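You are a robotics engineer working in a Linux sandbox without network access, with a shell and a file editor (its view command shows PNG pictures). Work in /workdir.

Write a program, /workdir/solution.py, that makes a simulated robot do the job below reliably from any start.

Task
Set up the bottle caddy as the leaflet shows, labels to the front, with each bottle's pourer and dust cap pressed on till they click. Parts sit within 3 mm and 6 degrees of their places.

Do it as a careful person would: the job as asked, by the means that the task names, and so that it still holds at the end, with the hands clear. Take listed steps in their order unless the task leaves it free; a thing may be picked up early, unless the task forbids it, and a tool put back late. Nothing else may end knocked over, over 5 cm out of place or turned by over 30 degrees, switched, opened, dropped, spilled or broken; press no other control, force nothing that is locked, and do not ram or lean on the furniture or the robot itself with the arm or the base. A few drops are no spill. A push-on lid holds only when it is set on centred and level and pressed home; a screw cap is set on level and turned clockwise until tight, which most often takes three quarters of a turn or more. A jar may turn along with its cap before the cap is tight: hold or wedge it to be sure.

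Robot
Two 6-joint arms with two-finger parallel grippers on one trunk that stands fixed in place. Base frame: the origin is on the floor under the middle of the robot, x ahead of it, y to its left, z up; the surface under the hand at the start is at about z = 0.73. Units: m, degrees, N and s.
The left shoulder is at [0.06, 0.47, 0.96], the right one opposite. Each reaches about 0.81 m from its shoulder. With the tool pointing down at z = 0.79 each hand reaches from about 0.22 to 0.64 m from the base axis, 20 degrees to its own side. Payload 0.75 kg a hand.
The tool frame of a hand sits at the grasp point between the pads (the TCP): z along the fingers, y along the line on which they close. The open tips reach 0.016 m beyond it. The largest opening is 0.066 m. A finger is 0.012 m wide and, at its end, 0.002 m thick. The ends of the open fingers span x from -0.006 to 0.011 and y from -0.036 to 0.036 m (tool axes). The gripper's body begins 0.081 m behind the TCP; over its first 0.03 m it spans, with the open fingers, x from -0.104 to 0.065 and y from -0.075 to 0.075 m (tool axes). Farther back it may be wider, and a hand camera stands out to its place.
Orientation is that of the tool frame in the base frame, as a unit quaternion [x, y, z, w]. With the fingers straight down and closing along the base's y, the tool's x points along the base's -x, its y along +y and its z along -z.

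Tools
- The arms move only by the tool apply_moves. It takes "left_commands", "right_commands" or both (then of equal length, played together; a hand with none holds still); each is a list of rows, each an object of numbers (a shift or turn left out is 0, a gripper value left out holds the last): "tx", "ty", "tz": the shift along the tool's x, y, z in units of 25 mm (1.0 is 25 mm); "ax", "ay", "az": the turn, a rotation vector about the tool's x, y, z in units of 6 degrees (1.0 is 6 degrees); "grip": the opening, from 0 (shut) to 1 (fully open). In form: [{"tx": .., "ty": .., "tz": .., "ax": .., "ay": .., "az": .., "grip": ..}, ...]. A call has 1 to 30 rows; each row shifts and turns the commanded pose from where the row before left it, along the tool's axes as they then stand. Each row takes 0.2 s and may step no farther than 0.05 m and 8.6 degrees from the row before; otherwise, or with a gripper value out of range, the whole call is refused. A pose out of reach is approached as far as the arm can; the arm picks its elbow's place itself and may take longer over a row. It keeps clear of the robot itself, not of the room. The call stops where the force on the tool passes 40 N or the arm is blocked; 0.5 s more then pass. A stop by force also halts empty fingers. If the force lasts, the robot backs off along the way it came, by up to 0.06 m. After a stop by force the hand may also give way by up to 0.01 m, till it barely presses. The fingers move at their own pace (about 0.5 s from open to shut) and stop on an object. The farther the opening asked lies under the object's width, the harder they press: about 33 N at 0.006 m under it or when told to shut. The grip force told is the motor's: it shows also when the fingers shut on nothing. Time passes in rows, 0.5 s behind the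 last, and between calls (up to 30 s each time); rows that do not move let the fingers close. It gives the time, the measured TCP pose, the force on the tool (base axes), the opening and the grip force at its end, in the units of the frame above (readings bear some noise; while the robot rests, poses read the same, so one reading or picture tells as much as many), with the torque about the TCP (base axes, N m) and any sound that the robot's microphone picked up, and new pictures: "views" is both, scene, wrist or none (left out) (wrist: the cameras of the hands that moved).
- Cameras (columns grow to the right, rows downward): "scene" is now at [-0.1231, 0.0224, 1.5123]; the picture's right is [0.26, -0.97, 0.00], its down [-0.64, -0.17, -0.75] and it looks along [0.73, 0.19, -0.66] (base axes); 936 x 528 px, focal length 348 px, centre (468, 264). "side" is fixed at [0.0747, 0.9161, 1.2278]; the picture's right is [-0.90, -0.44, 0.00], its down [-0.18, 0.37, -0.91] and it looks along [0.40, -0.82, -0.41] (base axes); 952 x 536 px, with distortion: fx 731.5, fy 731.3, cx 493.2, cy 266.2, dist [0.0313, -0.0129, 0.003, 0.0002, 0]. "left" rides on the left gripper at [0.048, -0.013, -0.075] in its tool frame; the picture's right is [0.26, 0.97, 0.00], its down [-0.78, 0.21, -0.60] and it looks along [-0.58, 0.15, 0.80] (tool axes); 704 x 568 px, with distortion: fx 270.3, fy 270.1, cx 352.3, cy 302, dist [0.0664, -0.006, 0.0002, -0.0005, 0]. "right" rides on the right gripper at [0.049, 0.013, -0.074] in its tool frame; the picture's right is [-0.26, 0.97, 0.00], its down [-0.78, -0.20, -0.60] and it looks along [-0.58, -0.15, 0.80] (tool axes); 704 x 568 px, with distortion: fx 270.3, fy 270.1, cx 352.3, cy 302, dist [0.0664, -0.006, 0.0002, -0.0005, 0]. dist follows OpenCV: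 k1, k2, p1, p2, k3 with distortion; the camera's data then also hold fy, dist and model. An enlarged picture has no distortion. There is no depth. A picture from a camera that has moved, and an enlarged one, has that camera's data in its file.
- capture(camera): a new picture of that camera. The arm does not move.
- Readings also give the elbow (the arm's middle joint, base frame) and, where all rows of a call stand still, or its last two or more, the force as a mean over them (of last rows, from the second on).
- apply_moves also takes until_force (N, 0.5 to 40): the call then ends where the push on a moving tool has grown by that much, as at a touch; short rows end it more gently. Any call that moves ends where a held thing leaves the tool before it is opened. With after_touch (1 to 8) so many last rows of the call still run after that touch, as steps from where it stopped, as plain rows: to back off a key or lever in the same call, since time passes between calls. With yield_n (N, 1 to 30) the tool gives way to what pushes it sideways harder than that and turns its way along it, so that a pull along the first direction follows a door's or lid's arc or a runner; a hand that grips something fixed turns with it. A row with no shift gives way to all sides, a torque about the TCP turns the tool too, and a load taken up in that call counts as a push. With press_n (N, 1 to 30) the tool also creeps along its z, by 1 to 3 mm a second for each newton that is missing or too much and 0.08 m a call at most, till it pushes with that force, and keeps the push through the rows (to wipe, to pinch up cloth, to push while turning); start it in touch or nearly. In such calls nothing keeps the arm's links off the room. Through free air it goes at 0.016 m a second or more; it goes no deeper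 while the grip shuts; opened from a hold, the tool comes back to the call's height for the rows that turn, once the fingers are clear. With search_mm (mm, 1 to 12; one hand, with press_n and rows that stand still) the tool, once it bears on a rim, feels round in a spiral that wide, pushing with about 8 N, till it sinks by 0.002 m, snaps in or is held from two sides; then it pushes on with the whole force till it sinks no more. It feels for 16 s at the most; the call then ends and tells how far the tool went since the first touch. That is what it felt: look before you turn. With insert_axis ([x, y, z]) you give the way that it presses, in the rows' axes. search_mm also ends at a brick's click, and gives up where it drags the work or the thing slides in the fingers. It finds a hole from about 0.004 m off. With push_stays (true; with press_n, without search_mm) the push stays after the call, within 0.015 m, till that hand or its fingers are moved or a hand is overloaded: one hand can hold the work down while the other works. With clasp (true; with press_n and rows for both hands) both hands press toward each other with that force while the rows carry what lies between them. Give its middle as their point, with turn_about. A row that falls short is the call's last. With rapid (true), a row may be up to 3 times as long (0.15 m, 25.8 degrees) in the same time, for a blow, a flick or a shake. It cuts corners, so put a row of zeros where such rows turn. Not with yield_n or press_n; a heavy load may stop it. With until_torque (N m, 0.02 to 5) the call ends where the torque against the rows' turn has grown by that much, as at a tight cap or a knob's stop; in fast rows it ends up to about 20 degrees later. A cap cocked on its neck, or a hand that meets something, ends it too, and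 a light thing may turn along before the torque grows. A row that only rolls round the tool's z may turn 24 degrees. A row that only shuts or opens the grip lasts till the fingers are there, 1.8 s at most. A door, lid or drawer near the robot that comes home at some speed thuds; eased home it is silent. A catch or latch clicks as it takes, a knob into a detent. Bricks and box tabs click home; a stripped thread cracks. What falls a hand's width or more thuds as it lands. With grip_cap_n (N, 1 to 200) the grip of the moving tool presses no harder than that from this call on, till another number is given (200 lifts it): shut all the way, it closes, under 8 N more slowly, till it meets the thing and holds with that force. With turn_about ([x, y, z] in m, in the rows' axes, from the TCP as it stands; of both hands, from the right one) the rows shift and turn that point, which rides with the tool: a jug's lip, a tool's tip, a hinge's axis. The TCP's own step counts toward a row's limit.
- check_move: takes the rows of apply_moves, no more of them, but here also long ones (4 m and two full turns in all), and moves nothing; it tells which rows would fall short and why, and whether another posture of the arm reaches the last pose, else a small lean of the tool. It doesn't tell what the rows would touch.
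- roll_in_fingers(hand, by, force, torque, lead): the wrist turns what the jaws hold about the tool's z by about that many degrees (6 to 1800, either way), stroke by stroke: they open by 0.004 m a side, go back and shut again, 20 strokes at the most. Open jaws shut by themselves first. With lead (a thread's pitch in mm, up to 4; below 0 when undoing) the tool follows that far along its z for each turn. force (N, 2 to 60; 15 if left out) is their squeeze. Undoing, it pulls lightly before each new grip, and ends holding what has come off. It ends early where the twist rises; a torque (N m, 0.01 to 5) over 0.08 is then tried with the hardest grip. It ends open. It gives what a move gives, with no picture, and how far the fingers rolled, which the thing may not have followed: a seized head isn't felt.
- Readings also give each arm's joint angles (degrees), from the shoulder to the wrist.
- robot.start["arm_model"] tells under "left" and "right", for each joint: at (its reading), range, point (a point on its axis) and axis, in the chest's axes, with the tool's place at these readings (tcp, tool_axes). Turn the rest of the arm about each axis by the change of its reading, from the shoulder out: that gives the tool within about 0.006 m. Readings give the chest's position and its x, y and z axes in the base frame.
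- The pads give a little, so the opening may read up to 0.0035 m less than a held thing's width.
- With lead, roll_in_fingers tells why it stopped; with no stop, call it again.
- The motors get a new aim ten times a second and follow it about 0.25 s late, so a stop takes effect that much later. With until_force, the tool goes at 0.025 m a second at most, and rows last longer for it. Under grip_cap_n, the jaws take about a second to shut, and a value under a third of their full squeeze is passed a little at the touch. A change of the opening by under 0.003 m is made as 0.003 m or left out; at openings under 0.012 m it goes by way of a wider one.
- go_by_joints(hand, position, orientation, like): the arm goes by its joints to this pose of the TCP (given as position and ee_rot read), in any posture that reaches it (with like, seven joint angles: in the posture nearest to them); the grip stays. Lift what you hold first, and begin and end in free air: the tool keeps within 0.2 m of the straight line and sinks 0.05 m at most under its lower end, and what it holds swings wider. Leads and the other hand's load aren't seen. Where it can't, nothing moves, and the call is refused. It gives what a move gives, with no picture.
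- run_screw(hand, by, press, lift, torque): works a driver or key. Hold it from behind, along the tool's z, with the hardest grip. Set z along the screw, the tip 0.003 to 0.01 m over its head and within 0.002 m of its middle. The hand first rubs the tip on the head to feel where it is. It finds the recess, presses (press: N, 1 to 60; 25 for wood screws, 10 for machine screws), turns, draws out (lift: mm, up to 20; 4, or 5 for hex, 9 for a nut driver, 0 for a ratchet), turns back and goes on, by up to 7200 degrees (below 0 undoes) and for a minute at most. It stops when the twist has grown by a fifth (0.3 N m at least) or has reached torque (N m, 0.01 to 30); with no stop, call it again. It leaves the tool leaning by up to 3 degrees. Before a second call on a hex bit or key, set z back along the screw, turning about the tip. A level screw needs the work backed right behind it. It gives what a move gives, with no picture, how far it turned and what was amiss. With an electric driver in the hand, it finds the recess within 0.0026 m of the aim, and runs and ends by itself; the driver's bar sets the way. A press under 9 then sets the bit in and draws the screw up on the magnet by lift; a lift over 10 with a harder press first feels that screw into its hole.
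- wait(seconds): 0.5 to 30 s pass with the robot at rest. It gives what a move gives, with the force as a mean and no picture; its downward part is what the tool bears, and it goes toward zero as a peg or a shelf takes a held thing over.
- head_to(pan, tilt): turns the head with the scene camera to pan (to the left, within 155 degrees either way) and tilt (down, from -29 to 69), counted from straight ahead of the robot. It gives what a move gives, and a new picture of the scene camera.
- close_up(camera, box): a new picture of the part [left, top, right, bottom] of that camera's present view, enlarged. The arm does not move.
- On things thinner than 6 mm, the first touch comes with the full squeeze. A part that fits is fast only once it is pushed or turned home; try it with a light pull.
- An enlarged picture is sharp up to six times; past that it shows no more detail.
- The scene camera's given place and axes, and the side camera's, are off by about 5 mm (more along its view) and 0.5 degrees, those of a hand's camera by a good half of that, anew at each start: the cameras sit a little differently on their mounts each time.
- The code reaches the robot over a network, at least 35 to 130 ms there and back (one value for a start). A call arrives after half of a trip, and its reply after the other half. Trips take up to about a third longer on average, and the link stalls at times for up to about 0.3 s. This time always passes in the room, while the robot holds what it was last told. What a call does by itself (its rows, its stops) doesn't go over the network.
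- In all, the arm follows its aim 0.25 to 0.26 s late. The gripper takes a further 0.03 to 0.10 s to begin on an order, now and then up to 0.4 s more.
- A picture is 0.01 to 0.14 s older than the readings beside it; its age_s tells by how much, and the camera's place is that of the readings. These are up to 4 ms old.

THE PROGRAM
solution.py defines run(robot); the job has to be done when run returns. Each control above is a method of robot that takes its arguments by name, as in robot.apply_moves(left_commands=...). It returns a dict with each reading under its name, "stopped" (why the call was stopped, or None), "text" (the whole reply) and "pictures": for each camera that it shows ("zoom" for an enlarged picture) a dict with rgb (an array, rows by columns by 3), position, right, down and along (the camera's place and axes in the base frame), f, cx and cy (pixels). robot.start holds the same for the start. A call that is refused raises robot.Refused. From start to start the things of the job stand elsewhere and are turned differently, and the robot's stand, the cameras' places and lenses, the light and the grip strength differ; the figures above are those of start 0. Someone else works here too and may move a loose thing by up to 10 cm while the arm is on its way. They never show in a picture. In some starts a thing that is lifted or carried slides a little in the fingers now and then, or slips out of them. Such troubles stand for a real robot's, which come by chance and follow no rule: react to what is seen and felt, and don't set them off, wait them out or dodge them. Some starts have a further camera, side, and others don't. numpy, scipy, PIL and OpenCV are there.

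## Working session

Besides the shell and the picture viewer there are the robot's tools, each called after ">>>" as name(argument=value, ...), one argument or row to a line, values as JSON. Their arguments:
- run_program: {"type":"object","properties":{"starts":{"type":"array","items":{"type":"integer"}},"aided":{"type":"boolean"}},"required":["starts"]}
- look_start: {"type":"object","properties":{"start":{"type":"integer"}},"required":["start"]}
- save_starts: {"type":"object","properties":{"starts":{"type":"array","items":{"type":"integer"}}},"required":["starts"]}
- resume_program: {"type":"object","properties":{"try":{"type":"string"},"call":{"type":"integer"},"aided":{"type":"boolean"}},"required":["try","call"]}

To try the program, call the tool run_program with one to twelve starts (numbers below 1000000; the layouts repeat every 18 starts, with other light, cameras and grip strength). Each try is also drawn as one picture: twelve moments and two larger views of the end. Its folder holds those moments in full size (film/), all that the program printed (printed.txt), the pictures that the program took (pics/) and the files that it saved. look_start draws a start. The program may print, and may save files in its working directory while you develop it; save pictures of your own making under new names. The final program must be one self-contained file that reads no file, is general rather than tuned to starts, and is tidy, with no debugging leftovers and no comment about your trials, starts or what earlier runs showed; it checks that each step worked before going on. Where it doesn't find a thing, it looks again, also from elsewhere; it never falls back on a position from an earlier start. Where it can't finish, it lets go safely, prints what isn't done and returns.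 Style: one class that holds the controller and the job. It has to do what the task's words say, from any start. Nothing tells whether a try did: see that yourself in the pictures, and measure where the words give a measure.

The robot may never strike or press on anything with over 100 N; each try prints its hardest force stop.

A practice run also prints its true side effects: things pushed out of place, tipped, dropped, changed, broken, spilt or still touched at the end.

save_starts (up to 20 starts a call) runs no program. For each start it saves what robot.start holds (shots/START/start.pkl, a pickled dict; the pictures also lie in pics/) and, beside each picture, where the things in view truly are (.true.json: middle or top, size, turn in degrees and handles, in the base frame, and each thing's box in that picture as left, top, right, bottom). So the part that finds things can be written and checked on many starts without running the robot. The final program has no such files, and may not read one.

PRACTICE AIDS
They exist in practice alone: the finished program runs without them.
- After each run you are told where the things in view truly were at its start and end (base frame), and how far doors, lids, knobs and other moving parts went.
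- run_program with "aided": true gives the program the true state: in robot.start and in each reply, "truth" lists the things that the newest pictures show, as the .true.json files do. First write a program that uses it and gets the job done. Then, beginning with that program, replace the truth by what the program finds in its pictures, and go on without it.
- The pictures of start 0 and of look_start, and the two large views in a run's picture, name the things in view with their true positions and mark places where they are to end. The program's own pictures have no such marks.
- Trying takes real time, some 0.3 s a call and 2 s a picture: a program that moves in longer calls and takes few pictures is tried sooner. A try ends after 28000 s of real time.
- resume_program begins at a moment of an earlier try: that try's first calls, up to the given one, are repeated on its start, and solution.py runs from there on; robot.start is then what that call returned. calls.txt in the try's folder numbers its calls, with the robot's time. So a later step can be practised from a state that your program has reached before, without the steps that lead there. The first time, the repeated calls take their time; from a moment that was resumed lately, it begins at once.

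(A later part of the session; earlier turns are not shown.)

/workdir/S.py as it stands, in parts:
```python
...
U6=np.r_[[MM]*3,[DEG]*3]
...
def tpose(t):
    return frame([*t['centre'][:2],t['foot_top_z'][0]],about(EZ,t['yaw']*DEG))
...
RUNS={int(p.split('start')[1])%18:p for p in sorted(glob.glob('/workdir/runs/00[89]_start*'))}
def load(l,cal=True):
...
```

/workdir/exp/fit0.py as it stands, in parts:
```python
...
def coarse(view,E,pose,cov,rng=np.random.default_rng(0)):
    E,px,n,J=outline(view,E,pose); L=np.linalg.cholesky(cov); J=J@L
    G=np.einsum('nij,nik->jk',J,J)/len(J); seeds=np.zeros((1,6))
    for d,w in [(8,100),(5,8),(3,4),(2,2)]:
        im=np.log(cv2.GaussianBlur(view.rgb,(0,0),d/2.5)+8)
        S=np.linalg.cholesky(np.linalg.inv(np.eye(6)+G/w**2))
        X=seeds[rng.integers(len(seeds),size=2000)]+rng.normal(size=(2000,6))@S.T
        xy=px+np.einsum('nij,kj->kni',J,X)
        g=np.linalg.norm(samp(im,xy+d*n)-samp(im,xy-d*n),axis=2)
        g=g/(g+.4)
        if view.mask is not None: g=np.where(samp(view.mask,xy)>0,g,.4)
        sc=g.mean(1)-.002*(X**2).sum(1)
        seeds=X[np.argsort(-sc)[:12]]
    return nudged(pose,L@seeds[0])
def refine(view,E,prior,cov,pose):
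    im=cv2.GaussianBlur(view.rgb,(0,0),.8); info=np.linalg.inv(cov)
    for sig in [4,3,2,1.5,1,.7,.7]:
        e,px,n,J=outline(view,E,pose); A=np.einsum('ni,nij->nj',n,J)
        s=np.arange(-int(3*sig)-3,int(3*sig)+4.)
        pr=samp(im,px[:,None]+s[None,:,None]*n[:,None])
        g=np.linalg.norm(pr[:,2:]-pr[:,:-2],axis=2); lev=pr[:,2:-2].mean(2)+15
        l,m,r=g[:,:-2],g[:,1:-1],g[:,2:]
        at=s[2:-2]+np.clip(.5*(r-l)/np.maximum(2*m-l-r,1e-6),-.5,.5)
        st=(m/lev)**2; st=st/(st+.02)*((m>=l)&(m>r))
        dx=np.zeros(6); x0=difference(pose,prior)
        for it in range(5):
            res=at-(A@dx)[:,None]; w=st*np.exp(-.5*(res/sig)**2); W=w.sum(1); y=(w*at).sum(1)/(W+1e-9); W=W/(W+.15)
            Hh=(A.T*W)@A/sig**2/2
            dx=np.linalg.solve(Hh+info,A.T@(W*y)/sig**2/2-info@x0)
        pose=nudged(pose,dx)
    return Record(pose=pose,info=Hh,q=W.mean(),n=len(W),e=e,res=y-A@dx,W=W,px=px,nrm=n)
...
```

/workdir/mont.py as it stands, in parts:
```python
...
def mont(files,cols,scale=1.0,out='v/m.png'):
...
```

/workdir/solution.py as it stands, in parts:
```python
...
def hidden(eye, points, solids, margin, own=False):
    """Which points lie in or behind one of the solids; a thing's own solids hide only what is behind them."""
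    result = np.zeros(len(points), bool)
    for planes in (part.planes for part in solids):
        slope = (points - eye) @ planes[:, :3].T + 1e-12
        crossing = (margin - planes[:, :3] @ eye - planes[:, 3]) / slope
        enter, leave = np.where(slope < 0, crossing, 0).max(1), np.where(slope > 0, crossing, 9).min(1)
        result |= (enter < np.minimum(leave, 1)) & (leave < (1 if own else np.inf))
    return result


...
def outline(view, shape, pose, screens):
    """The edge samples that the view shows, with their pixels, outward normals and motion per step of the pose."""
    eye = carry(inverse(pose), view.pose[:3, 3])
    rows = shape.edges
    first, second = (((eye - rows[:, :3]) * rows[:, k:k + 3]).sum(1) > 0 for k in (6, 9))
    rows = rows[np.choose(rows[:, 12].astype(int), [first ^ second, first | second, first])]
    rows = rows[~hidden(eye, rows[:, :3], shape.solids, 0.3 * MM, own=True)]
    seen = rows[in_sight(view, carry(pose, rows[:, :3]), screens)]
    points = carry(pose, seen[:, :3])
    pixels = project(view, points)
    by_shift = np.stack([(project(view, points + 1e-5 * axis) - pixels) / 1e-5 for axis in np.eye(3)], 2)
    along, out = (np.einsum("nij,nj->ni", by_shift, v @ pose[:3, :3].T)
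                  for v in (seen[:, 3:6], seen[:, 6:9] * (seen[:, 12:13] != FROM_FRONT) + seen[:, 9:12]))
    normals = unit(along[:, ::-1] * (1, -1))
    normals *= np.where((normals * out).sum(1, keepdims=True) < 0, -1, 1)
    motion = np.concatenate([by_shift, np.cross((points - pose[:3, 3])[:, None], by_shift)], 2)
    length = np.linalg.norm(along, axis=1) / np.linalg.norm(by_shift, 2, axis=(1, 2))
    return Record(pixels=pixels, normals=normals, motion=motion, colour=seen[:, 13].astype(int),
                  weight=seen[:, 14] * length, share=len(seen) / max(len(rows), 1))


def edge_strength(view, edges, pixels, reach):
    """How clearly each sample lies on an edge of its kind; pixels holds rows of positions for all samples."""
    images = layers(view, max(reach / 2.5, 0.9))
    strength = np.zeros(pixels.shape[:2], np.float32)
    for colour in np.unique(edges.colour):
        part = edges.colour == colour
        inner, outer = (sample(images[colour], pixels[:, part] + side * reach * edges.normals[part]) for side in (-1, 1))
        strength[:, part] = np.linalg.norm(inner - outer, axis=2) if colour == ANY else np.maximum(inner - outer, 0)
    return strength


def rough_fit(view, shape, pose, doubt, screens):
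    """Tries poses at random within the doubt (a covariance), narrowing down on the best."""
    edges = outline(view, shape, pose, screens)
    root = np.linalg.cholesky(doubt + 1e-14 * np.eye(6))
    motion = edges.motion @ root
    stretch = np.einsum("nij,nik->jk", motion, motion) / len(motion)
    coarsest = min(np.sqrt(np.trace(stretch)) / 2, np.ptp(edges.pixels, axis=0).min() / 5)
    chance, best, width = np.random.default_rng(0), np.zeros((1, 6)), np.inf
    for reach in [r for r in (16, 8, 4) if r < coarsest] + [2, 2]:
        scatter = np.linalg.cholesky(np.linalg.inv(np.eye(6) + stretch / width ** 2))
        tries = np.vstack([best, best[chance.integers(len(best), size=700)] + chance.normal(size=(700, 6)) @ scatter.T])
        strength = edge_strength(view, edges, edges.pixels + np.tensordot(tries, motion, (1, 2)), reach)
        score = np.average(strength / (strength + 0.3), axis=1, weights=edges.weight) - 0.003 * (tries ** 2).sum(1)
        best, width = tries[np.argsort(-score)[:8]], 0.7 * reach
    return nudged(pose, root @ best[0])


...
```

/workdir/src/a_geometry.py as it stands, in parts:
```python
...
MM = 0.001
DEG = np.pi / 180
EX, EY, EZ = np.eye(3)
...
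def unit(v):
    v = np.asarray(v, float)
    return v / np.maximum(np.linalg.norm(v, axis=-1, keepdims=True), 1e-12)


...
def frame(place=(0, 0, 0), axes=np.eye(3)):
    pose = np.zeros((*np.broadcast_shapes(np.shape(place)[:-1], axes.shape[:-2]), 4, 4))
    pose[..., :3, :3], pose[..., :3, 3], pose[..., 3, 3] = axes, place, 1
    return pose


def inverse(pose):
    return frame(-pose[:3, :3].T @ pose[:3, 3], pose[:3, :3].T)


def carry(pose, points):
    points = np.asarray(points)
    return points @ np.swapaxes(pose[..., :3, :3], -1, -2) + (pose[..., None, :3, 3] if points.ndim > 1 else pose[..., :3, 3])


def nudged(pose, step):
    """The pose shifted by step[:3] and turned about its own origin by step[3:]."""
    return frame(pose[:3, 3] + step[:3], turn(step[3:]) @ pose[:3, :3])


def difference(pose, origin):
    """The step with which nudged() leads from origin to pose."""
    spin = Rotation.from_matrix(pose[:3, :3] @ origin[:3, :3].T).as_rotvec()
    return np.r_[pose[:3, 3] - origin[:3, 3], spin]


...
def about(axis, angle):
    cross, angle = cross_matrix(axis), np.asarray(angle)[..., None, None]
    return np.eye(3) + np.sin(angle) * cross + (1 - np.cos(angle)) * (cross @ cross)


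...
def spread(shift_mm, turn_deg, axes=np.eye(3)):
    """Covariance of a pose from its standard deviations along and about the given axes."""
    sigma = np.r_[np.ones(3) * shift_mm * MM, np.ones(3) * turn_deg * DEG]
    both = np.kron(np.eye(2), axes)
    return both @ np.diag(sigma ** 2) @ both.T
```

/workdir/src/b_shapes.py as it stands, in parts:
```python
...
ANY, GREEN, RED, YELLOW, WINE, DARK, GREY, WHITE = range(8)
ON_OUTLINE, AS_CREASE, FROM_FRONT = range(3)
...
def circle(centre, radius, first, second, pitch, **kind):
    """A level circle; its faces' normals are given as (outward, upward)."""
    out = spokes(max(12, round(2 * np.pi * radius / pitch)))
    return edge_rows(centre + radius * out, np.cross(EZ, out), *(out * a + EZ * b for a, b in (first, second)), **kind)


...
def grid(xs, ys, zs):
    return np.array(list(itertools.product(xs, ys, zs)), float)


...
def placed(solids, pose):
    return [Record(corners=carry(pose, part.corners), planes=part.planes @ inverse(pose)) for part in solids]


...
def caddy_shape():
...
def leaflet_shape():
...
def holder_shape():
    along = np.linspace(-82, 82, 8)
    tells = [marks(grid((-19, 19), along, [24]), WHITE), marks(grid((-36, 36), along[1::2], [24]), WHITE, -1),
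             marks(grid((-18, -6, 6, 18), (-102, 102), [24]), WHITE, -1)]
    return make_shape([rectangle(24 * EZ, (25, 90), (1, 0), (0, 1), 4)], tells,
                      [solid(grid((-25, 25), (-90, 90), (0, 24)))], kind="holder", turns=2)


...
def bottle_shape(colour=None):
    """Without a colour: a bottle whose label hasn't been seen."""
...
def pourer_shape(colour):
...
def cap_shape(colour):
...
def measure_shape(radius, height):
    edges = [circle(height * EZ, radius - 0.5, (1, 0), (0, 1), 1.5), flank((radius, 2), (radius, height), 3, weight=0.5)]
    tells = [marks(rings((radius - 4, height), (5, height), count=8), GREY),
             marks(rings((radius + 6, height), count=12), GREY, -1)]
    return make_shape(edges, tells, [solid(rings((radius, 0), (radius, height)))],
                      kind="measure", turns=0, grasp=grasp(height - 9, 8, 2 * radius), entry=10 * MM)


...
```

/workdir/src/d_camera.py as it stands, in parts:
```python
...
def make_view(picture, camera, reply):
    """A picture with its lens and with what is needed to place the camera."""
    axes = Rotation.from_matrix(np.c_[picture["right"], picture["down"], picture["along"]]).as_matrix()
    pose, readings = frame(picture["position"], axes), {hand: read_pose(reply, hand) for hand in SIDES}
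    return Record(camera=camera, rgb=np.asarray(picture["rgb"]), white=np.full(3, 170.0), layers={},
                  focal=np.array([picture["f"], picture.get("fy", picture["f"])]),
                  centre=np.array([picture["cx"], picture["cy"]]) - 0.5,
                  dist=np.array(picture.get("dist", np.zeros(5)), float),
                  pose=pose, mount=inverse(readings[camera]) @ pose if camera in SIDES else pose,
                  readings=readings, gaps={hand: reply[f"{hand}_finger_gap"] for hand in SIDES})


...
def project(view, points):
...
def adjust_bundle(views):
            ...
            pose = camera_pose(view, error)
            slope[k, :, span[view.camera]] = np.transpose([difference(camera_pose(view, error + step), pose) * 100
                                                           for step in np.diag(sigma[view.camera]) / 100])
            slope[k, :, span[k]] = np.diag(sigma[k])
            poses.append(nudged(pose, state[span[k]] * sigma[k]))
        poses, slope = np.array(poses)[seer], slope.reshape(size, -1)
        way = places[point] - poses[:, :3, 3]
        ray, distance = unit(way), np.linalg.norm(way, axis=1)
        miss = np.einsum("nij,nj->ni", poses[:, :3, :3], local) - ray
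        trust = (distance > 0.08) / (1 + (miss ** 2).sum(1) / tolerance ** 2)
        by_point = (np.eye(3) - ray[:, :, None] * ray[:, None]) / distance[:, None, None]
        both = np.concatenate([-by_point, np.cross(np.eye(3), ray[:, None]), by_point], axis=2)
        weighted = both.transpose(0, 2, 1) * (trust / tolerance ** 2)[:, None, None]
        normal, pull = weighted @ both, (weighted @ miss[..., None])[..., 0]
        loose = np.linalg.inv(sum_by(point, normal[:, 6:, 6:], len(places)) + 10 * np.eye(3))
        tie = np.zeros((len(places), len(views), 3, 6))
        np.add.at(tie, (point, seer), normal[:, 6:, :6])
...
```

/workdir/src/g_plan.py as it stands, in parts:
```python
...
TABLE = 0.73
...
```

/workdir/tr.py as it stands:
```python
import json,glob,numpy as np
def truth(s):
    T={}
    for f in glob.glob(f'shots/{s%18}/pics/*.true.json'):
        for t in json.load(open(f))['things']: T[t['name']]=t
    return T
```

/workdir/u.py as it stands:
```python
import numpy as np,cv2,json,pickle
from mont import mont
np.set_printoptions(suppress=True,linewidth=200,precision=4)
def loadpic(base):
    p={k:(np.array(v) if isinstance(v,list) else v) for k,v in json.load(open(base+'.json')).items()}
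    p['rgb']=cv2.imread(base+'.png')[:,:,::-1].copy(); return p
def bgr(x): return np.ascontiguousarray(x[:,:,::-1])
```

View /workdir/v/a.png

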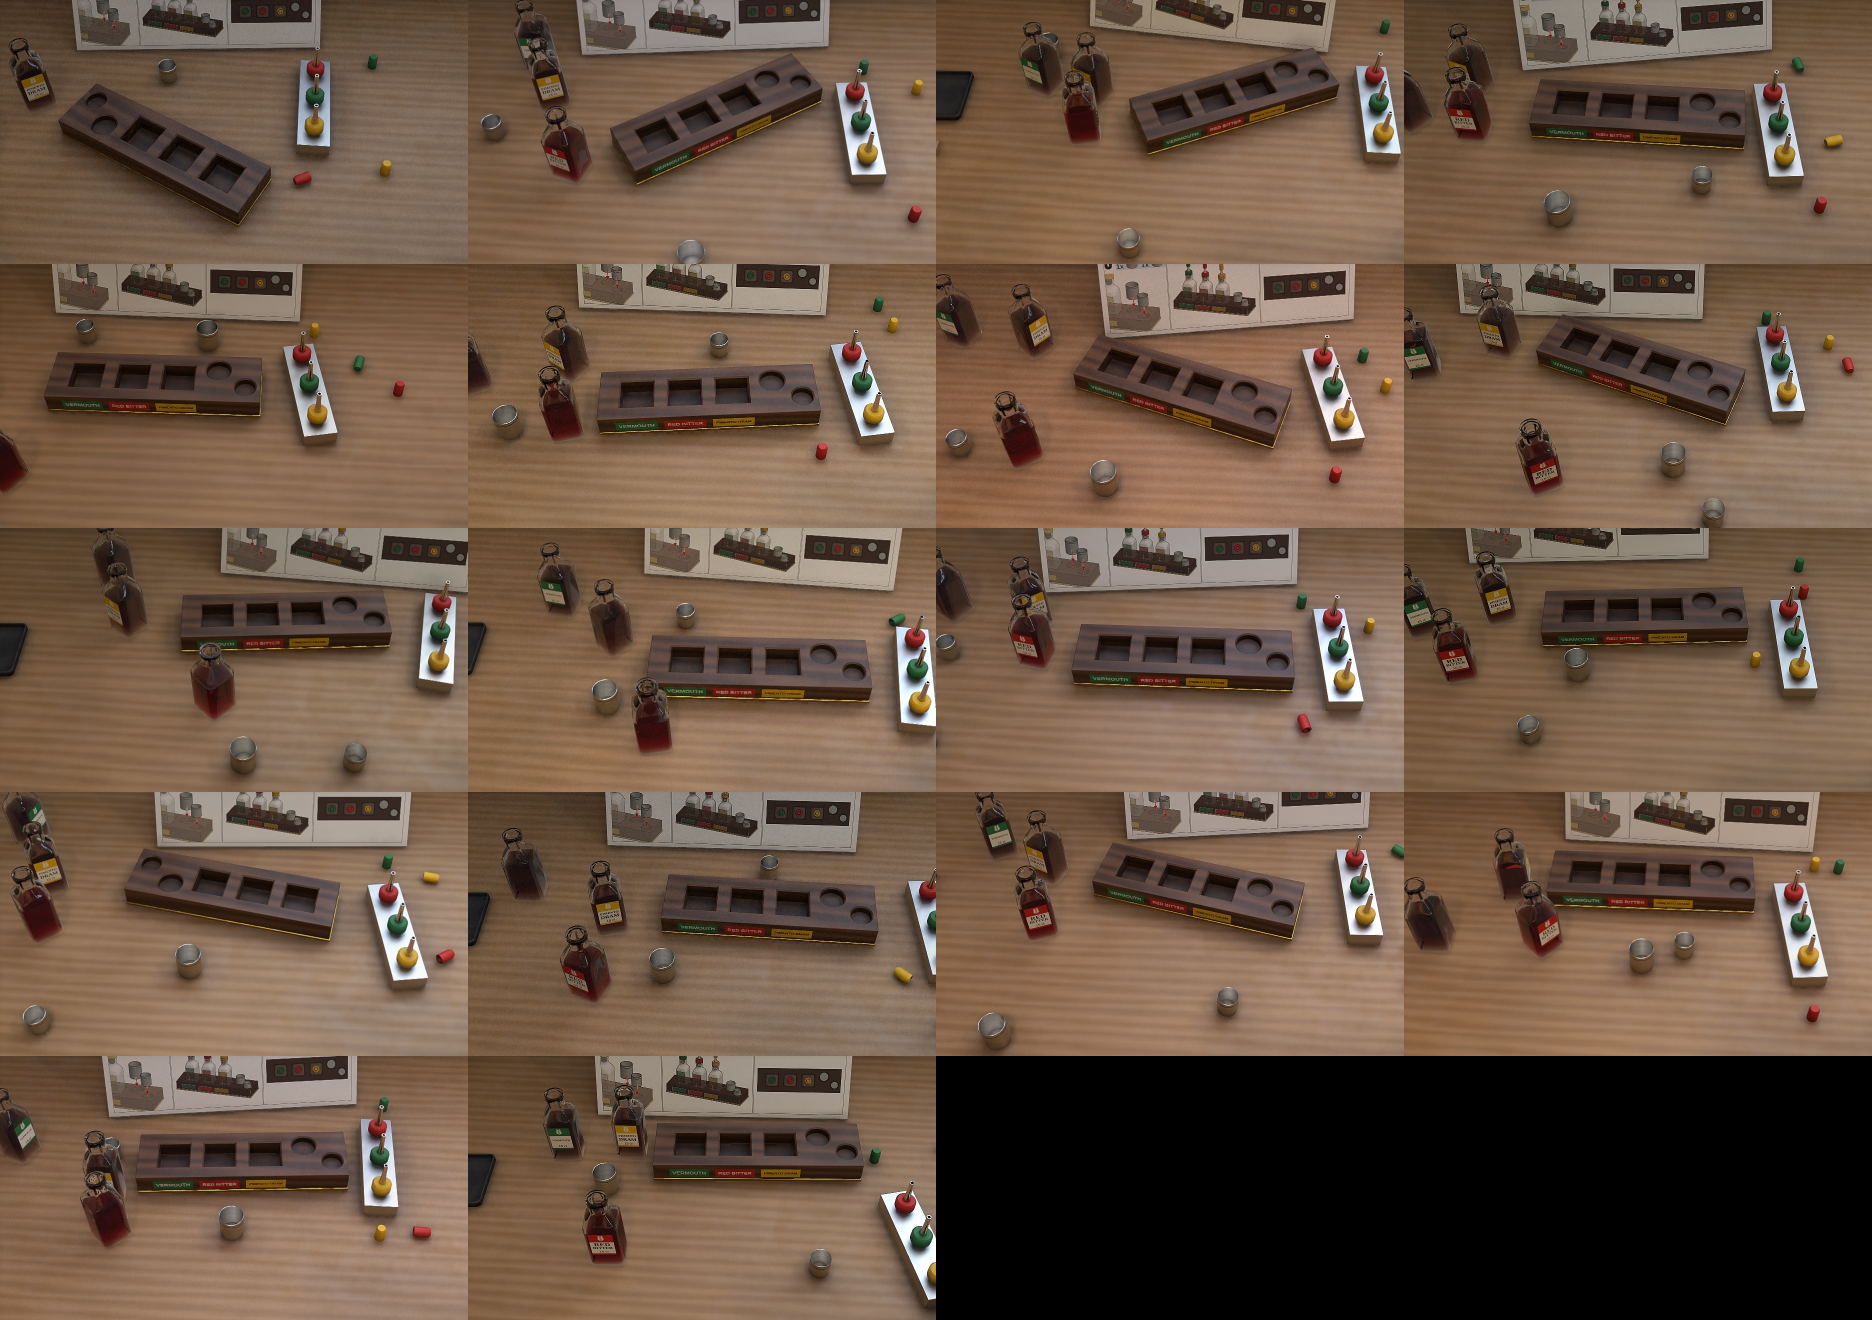

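```bash
cd /workdir && cat > src/e_fit.py <<'EOF'


# ---------------------------------------------------------------- fitting shapes to pictures

VIEW_NOISE = spread(0.4, 0.1)
WOOD = np.array([0.8, 0.63, 0.49])


def ramp(value, low, high):
    return np.clip((value - low) / (high - low), 0, 1)


def likeness(balanced, colour):
    """How much each pixel looks like the colour; for ANY, its brightness and two hues (all logarithmic)."""
    r, g, b = cv2.split(np.log(balanced + 0.05))
    light, redder, yellower = (r + g) / 2, r - g, g - b
    return {ANY: lambda: cv2.merge([light, 1.5 * redder, yellower]),
            GREEN: lambda: ramp(-redder, -0.05, 0.4) * ramp(yellower, -0.05, 0.15),
            RED: lambda: ramp(redder - 0.7 * np.maximum(yellower, 0), 0.25, 0.75),
            YELLOW: lambda: ramp(yellower - abs(redder), 0.15, 0.6) * ramp(redder, -0.1, 0.05),
            WINE: lambda: ramp(-g, 0.9, 1.4) * ramp(r - b, 0.0, 0.15),
            DARK: lambda: ramp(-g, 0.75, 1.05),
            GREY: lambda: ramp(-abs(r - b), -0.38, -0.2) * ramp(light, -1.5, -1.1),
            WHITE: lambda: ramp(-abs(r - b), -0.38, -0.22) * ramp(light, -0.6, -0.3)}[colour]()


def sample(image, pixels):
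    return cv2.remap(image, pixels.astype(np.float32), None, cv2.INTER_LINEAR, borderMode=cv2.BORDER_REPLICATE)


def colour_at(view, colour, pixels, grain=1.0):
    """The likeness to the colour at rows of pixels, in a picture coarsened to this grain."""
    size, flat = np.array(view.rgb.shape[1::-1]), pixels.reshape(-1, 2)
    low = np.clip(flat.min(0) - 3 * grain, 0, size - 3 * grain).astype(int)
    high = np.clip(flat.max(0) + 4 * grain, low + 2 * grain, size).astype(int)
    patch = cv2.resize(view.rgb[low[1]:high[1], low[0]:high[0]], None, None, 1 / grain, 1 / grain, cv2.INTER_AREA)
    balanced = cv2.GaussianBlur(patch.astype(np.float32), (0, 0), 0.8) / view.white.astype(np.float32)
    return sample(likeness(balanced, colour), (pixels - low + 0.5) / grain - 0.5)


def hidden(eye, points, solids, margin, own=False):
    """Which points lie in or behind one of the solids; a thing's own solids hide only what is behind them."""
    result, ways = np.zeros(len(points), bool), (points - eye).T
    for planes in (part.planes for part in solids):
        slope = planes[:, :3] @ ways + 1e-12
        crossing = (margin - planes[:, :3] @ eye - planes[:, 3])[:, None] / slope
        enter, leave = np.where(slope < 0, crossing, 0).max(0), np.where(slope > 0, crossing, 9).min(0)
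        result |= (enter < np.minimum(leave, 1)) & (leave < (1 if own else np.inf))
    return result


def in_frame(view, pixels):
    return ((pixels > 3) & (pixels < np.array(view.rgb.shape[1::-1]) - 4)).all(-1)


def in_sight(view, points, screens):
    inside = in_frame(view, project(view, points))
    if inside.any():
        inside[inside] = ~hidden(view.pose[:3, 3], points[inside], view.screens + screens, 0.7 * MM)
    return inside


def outline(view, shape, pose, screens):
    """The edge samples that the view shows, with their pixels, outward normals and motion per step of the pose."""
    eye = carry(inverse(pose), view.pose[:3, 3])
    rows = shape.edges
    first, second = (((eye - rows[:, :3]) * rows[:, k:k + 3]).sum(1) > 0 for k in (6, 9))
    rows = rows[np.choose(rows[:, 12].astype(int), [first ^ second, first | second, first])]
    rows = rows[~hidden(eye, rows[:, :3], shape.solids, 0.3 * MM, own=True)]
    seen = rows[in_sight(view, carry(pose, rows[:, :3]), screens)]
    if len(seen) < 15:
        return None
    points = carry(pose, seen[:, :3])
    pixels = project(view, points)
    by_shift = np.stack([(project(view, points + 1e-5 * axis) - pixels) / 1e-5 for axis in np.eye(3)], 2)
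    along, out = (np.einsum("nij,nj->ni", by_shift, v @ pose[:3, :3].T)
                  for v in (seen[:, 3:6], seen[:, 6:9] * (seen[:, 12:13] != FROM_FRONT) + seen[:, 9:12]))
    normals = unit(along[:, ::-1] * (1, -1))
    normals *= np.where((normals * out).sum(1, keepdims=True) < 0, -1, 1)
    scale = np.linalg.norm(by_shift, axis=(1, 2)) / np.sqrt(2)
    return Record(view=view, pixels=pixels, normals=normals, colour=seen[:, 13].astype(int), scale=np.median(scale),
                  motion=np.concatenate([by_shift, np.cross((points - pose[:3, 3])[:, None], by_shift)], 2),
                  weight=seen[:, 14] * np.linalg.norm(along, axis=1) / scale, share=len(seen) / len(rows))


def outlines(views, shape, pose, screens, most=6):
    """The outlines in those views that show the shape best."""
    found = filter(None, (outline(view, shape, pose, screens) for view in views))
    return sorted(found, key=lambda edges: -edges.share ** 2 * edges.scale)[:most]


def edge_strength(edges, pixels, reach):
    """How clearly each sample lies on an edge of its kind; pixels holds rows of positions for all samples."""
    strength = np.zeros(pixels.shape[:2], np.float32)
    for colour in np.unique(edges.colour):
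        part = edges.colour == colour
        sides = np.vstack([pixels[:, part] + side * reach * edges.normals[part] for side in (-1, 1)])
        step = np.subtract(*np.split(colour_at(edges.view, colour, sides, max(1, reach / 2)), 2))
        strength[:, part] = np.sqrt(np.einsum("ijk,ijk->ij", step, step)) if colour == ANY else np.maximum(step, 0)
    return strength


def rough_fit(sights, pose, doubt):
    """Tries poses at random within the doubt (a covariance), narrowing down on the best."""
    root = np.linalg.cholesky(doubt + 1e-14 * np.eye(6))
    motion = np.vstack([edges.motion @ root / edges.scale for edges in sights])
    stretch = np.einsum("nij,nik->jk", motion, motion) / len(motion)
    coarsest = min(np.sqrt(np.trace(stretch)) / 2, np.ptp(sights[0].pixels, axis=0).min() / sights[0].scale / 5)
    finest = max(1.5 / sights[0].scale, 0.3 * MM)
    chance, best, width = np.random.default_rng(0), np.zeros((1, 6)), np.inf
    for reach in [finest * k for k in (8, 4, 2) if finest * k < coarsest] + [finest] * 2:
        scatter = np.linalg.cholesky(np.linalg.inv(np.eye(6) + stretch / width ** 2))
        tries = np.vstack([best, best[chance.integers(len(best), size=400)] + chance.normal(size=(400, 6)) @ scatter.T])
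        scores = []
        for edges in sights:
            moved = edges.pixels + np.tensordot(tries @ root.T, edges.motion, (1, 2))
            strength = edge_strength(edges, moved, np.clip(reach * edges.scale, 1, 40))
            scores.append(np.average(strength / (strength + 0.3), axis=1, weights=edges.weight))
        score = np.average(scores, axis=0, weights=[edges.share for edges in sights]) - 0.003 * (tries ** 2).sum(1)
        best, width = tries[np.argsort(-score)[:8]], 0.7 * reach
    return nudged(pose, root @ best[0])


def edge_peaks(edges, slack):
    """The edges that the picture has near each sample: how far out they lie (pixels) and how clear they are."""
    offsets = np.arange(-round(3 * slack) - 2, round(3 * slack) + 3.0)[:, None]
    profile = edge_strength(edges, edges.pixels + offsets[..., None] * edges.normals, 1)
    before, peak, after = profile[:-2], profile[1:-1], profile[2:]
    return (offsets[1:-1] + np.clip((after - before) / np.maximum(4 * peak - 2 * (before + after), 1e-6), -0.5, 0.5),
            peak ** 2 / (peak ** 2 + 0.1 ** 2) * ((peak >= before) & (peak > after)))


def fit(views, shape, expected, doubt, screens):
    """Fits a shape's edges to the views. Gives the pose, the doubt that is left, how well the edges match (0 to 1)
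    and how much of them is in sight (1 for each whole view); None if too little is."""
    sights = outlines(views, shape, expected, screens)
    if not sights:
        return None
    pose, belief = rough_fit(sights, expected, doubt), np.linalg.inv(doubt + 1e-14 * np.eye(6))
    for ease in (2.5, 1.7, 1.3, 1, 1):
        sights = outlines([edges.view for edges in sights], shape, pose, screens)
        if not sights:
            return None
        for edges in sights:
            edges.slack = ease * np.hypot(0.8, 0.3 * MM * edges.scale)
            edges.spot, edges.clarity = edge_peaks(edges, edges.slack)
        step = np.zeros(6)
        for _ in range(4):
            stiffness, force = belief.copy(), -belief @ difference(pose, expected)
            for edges in sights:
                slope = np.einsum("ni,nij->nj", edges.normals, edges.motion)
                vote = edges.clarity * np.exp(-0.5 * ((edges.spot - slope @ step) / edges.slack) ** 2)
                target, found = (vote * edges.spot).sum(0) / (vote.sum(0) + 1e-9), vote.sum(0) / (vote.sum(0) + 0.15)
                weighted = slope.T * found * edges.weight / edges.slack ** 2 * min(1, 30 / edges.weight.sum())
                weighted = np.linalg.solve(np.eye(6) + weighted @ slope @ VIEW_NOISE, weighted)
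                stiffness, force = stiffness + weighted @ slope, force + weighted @ target
                edges.match = np.average(vote.max(0), weights=edges.weight)
            step = np.linalg.solve(stiffness, force)
        pose = nudged(pose, step)
    shares = [edges.share for edges in sights]
    return Record(pose=pose, doubt=np.linalg.inv((stiffness + stiffness.T) / 2), sight=sum(shares), shape=shape,
                  match=np.average([edges.match for edges in sights], weights=shares))
EOF
sed -i 's/, layers={},$/,/' src/d_camera.py
cat >> S.py <<'EOF'
def draw(v,shape,pose,screens=[],im=None,col=(0,255,0),k=1):
    im=cv2.resize(bgr(v.rgb),None,fx=k,fy=k,interpolation=cv2.INTER_CUBIC) if im is None else im
    o=outline(v,shape,pose,screens)
    for p in ((o.pixels+.5)*k-.5 if o else []): cv2.circle(im,(int(p[0]*16),int(p[1]*16)),9,col,-1,cv2.LINE_AA,4)
    return im
def crop(v,shape,pose,screens=[],size=240,grow=1.35,dots=True):
    p=project(v,carry(pose,shape.corners)); c=(p.min(0)+p.max(0))/2; k=size/(np.ptp(p,axis=0).max()*grow)
    im=cv2.warpAffine(bgr(v.rgb),np.c_[np.eye(2)*k,size/2-k*c],(size,size),flags=cv2.INTER_CUBIC); im=(255*(im/255)**.7).astype(np.uint8)
    o=outline(v,shape,pose,screens)
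    for p in ((o.pixels-c)*k+size/2 if o and dots else []): cv2.circle(im,(int(p[0]*16),int(p[1]*16)),7,(255,255,0),-1,cv2.LINE_AA,4)
    return im
NAMES={'caddy':'bottle caddy','holder':'pourer holder','leaflet':'leaflet','green bottle':'square vermouth bottle','red bottle':'square red bitter bottle','yellow bottle':'square pimento dram bottle','large measure':'large thimble measure','small measure':'small thimble measure',**{c+' pourer':c+' pourer' for c in('green','red','yellow')},**{c+' cap':c+' dust cap' for c in('green','red','yellow')}}
COL=dict(green=GREEN,red=RED,yellow=YELLOW)
SH={'caddy':caddy_shape(),'holder':holder_shape(),'leaflet':leaflet_shape(),'large measure':measure_shape(17.5,40),'small measure':measure_shape(14.5,31)}
for c,k in COL.items(): SH.update({c+' bottle':bottle_shape(k),c+' pourer':pourer_shape(k),c+' cap':cap_shape(k)})
def truepose(T,n):
    t=T[NAMES[n]]
    if n=='leaflet': return tpose(t)@frame([0,-.0965,0])
    if t['tilt']>45: return frame(t['centre'],about(EZ,t['yaw']*DEG)@about(EX,t['tilt']*DEG))@frame(-SH[n].middle)
    return tpose(t)
def balance(V):
    pts=grid(np.linspace(.25,.6,15),np.linspace(-.35,.35,29),[TABLE])
    for c in('scene','left','right'):
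        vs=[v for v in V if v.camera==c]
        w=np.median(np.vstack([sample(v.rgb,project(v,pts)[None])[0][in_sight(v,pts,[])] for v in vs]),axis=0)/WOOD
        for v in vs: v.white=w
def G(l):
    V,T,e,P,log=load(l); balance(V); g=pickle.load(open(RUNS[l]+'/gauge.pkl','rb'))
    for v in V: v.pose=g@v.pose; v.screens=placed(v.screens,g)
    return V,{n:truepose(T,n) for n in NAMES if NAMES[n] in T},carry(g,P)
def others(TP,n): return [s for k in TP if k!=n for s in placed(SH[k].solids,TP[k])]
EOF
cat > exp/d2.py <<'EOF'
from S import *
import sys,time
for l in range(int(sys.argv[1]),18,2):
    V,T,e,P,log=load(l); balance(V); TP={n:truepose(T,n) for n in NAMES}; t=time.time()
    r=fit(V,SH['caddy'],TP['caddy'],spread((4,4,2),(.01,.01,1)),others(TP,'caddy'))
    r2=fit(V,SH['holder'],TP['holder'],spread((4,4,2),(.01,.01,1)),others(TP,'holder'))
    d=difference(r.pose,TP['caddy']); pickle.dump(frame(-d[:3]),open(RUNS[l]+'/gauge.pkl','wb'))
    print(l,np.round(d/U6,1)[[0,1,2,5]],round(r.match,2),np.round(difference(r2.pose,TP['holder'])/U6,1)[[0,1,2,5]],round(r2.match,2),round(time.time()-t,1),[V[i].white.astype(int) for i in(0,3,30)])
EOF
(./py exp/d2.py 0 & ./py exp/d2.py 1; wait)
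```

```text
1 [-1.6 -1.1 -5.1 -0.5] 0.64 [-1.1 -1.8 -5.1 -0.1] 0.89 0.9 [array([158, 158, 161]), array([157, 152, 157]), array([157, 155, 151])]
3 [ 3.4 -0.4  1.9  0. ] 0.61 [ 3.6 -1.9  1.9  0. ] 0.79 0.9 [array([150, 149, 142]), array([160, 157, 155]), array([178, 171, 157])]
5 [ 3.6  1.8  1.7 -0.3] 0.69 [ 4.4  1.6  0.8 -0.1] 0.86 0.8 [array([171, 168, 165]), array([202, 204, 202]), array([203, 200, 187])]
7 [-2.2 -4.2 -3.6  0.2] 0.63 [-3.6 -4.1 -3.1 -0.1] 0.81 0.9 [array([163, 163, 161]), array([176, 176, 173]), array([172, 174, 163])]
9 [-1.   0.7  5.4 -0.1] 0.69 [-1.3 -1.   4.4 -0.1] 0.86 0.8 [array([170, 166, 161]), array([153, 150, 146]), array([156, 149, 140])]
11 [ 3.7  2.1 -0.9 -0.2] 0.61 [ 4.4  1.8 -0.9  0.3] 0.86 0.9 [array([152, 152, 148]), array([161, 160, 153]), array([185, 174, 155])]
13 [-0.2  4.8  1.9  0.2] 0.67 [2.  3.3 1.5 0.1] 0.86 0.8 [array([147, 147, 146]), array([176, 177, 185]), array([168, 160, 153])]
15 [-0.8 -3.   0.7 -0.3] 0.62 [-1.8 -2.8 -0.3 -0.5] 0.89 0.9 [array([178, 173, 163]), array([186, 180, 175]), array([187, 180, 165])]
17 [ 5.  -8.1  1.1 -0.2] 0.65 [ 4.3 -7.3  0.6 -0.6] 0.67 0.8 [array([161, 158, 153]), array([172, 179, 185]), array([168, 165, 159])]
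0 [ 2.4  1.2 -4.3 -0.4] 0.69 [ 2.8  2.1 -4.6  0.1] 0.89 1.0 [array([143, 146, 151]), array([172, 169, 163]), array([170, 171, 167])]
2 [ 3.8  0.5 -0.6 -0. ] 0.7 [ 3.9 -0.3 -1.  -0.2] 0.87 0.9 [array([162, 155, 146]), array([173, 171, 165]), array([175, 166, 155])]
4 [ 4.  -0.5  4.5 -0.4] 0.74 [ 4.7 -0.6  3.   0. ] 0.88 0.8 [array([158, 152, 146]), array([145, 141, 134]), array([178, 177, 167])]
6 [ 1.7 -0.1 -0.1 -0.3] 0.62 [ 1.5 -0.3  0.1  0.1] 0.88 0.8 [array([178, 165, 159]), array([165, 168, 177]), array([173, 171, 169])]
8 [-0.6  0.6  1.9  0.3] 0.63 [-0.7  0.   1.7 -0. ] 0.89 0.8 [array([157, 155, 146]), array([158, 165, 169]), array([181, 160, 142])]
10 [-2.5 -2.9 -1.4 -0.5] 0.69 [-3.  -3.3 -2.6 -0.6] 0.88 0.9 [array([173, 173, 185]), array([168, 168, 177]), array([180, 177, 173])]
12 [ 0.2  0.2 -1.6 -0.1] 0.63 [-1.   0.4 -2.4 -0.5] 0.9 0.9 [array([178, 181, 185]), array([200, 209, 218]), array([188, 190, 187])]
14 [ 4.   0.3 -0.2  0.5] 0.61 [ 3.9  0.3 -0.   0.4] 0.85 0.9 [array([178, 174, 175]), array([185, 187, 189]), array([183, 188, 185])]
16 [ 0.4  0.1 -2.   0.2] 0.65 [-0.2 -1.  -0.8  0.1] 0.87 0.9 [array([177, 173, 174]), array([191, 196, 210]), array([226, 223, 214])]
```

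```bash
cd /workdir && cat > exp/d3.py <<'EOF'
from S import *
import sys,time
for l in range(int(sys.argv[1]),18,2):
    V,TP,P=G(l); R={}
    for n in TP:
        R[n]=fit(V,SH[n],TP[n],spread((3,3,1.5),(.01,.01,3)),others(TP,n))
    pickle.dump((TP,{n:(r.pose,r.match,r.sight,r.doubt) for n,r in R.items()}),open(RUNS[l]+'/fits.pkl','wb'))
EOF
cat > exp/d4.py <<'EOF'
from S import *
E={n:[] for n in NAMES}
for l in range(18):
    TP,R=pickle.load(open(RUNS[l]+'/fits.pkl','rb'))
    ns=[n for n in TP if n!='leaflet']; a=np.array([carry(R[n][0],SH[n].middle) for n in ns]); b=np.array([carry(TP[n],SH[n].middle) for n in ns])
    za,zb=[(p[:,0]+1j*p[:,1])-(p[:,0]+1j*p[:,1]).mean() for p in(a,b)]; ang=np.angle((zb*za.conj()).sum())
    g=frame(b.mean(0)*[1,1,0],about(EZ,ang))@frame(-a.mean(0)*[1,1,0])
    for n in TP: m=frame(SH[n].middle); E[n].append(np.r_[difference(g@R[n][0]@m,TP[n]@m)/U6,R[n][1],R[n][2]])
for n,e in E.items():
    e=np.array(e); print(f'{n:14s} mean',np.round(e.mean(0)[[0,1,2,5]],1),'sd',np.round(e.std(0)[[0,1,2,5]],1),'max',np.round(abs(e).max(0)[[0,1,2,5]],1),'match',np.round([e[:,6].min(),e[:,6].mean()],2),'sight',e[:,7].min().round(1))
EOF
time (./py exp/d3.py 0 & ./py exp/d3.py 1; wait); ./py exp/d4.py
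./py -c "
from S import *
l=3
V,TP,P=G(l); _,R=pickle.load(open(RUNS[l]+'/fits.pkl','rb')); ims=[]
for n in ['green bottle','red bottle','yellow pourer','green cap','red cap','large measure']:
    o=outlines(V[:3],SH[n],R[n][0],others(TP,n),1)+outlines(V[3:],SH[n],R[n][0],others(TP,n),6)
    ims+=[crop(e.view,SH[n],R[n][0],others(TP,n),size=250) for e in o]
mont(ims,7,1,'v/a.png')"
```

```text
caddy          mean [-0.2  0.4 -0.  -0.1] sd [0.4 0.5 0.1 0.3] max [1.  1.3 0.1 0.5] match [0.61 0.65] sight 5.1
holder         mean [-0.2 -0.  -0.3 -0.1] sd [0.7 0.6 0.5 0.3] max [1.5 1.5 1.2 0.6] match [0.68 0.86] sight 4.6
leaflet        mean [-5.2 -0.5  3.8 -0.2] sd [1.1 2.1 1.6 0.3] max [7.7 5.  6.8 0.7] match [0.52 0.58] sight 4.5
green bottle   mean [ 0.2  0.5 -0.3  0.2] sd [0.6 0.8 1.1 2.1] max [1.8 2.1 2.2 6. ] match [0.49 0.56] sight 4.5
red bottle     mean [-0.   0.5 -0.5 -0.3] sd [0.4 0.7 0.8 3.3] max [1.1 1.4 1.9 7.5] match [0.49 0.55] sight 5.2
yellow bottle  mean [-0.1  0.5 -0.1  0.4] sd [0.5 0.8 0.9 1.9] max [0.9 1.8 2.  6.4] match [0.52 0.58] sight 5.4
large measure  mean [-0.1 -0.  -0.2 -0.1] sd [0.6 0.6 1.1 0.2] max [1.4 1.3 2.5 0.5] match [0.63 0.67] sight 5.6
small measure  mean [-0.2 -0.1 -0.   0.1] sd [0.6 0.7 1.1 0.3] max [1.6 1.6 2.5 0.7] match [0.57 0.67] sight 5.6
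green pourer   mean [ 0.7 -0.8 -0.9 -0. ] sd [1.  0.8 0.9 0.9] max [2.2 1.7 3.2 1.7] match [0.39 0.46] sight 4.4
red pourer     mean [ 0.9 -1.3 -0.7 -0.2] sd [1.1 1.  0.7 0.7] max [3.1 2.8 2.3 1.5] match [0.42 0.48] sight 4.5
yellow pourer  mean [-0.3 -0.3 -2.  -0.1] sd [1.  0.7 1.8 1. ] max [2.  1.5 4.6 2. ] match [0.32 0.5 ] sight 4.1
green cap      mean [-0.6  0.2  0.   0. ] sd [2.6 1.9 0.9 2. ] max [7.5 5.8 1.9 4.6] match [0.24 0.47] sight 4.6
red cap        mean [-0.1 -0.2  1.1 -1.3] sd [2.3 3.1 1.1 2.1] max [6.2 6.7 3.5 5.4] match [0.22 0.58] sight 5.3
yellow cap     mean [0.  0.7 1.  0.4] sd [2.2 2.1 0.9 3.1] max [5.8 6.5 3.5 6.9] match [0.24 0.6 ] sight 5.7
real	0m37.897s
user	1m14.752s
sys	0m0.547s
```

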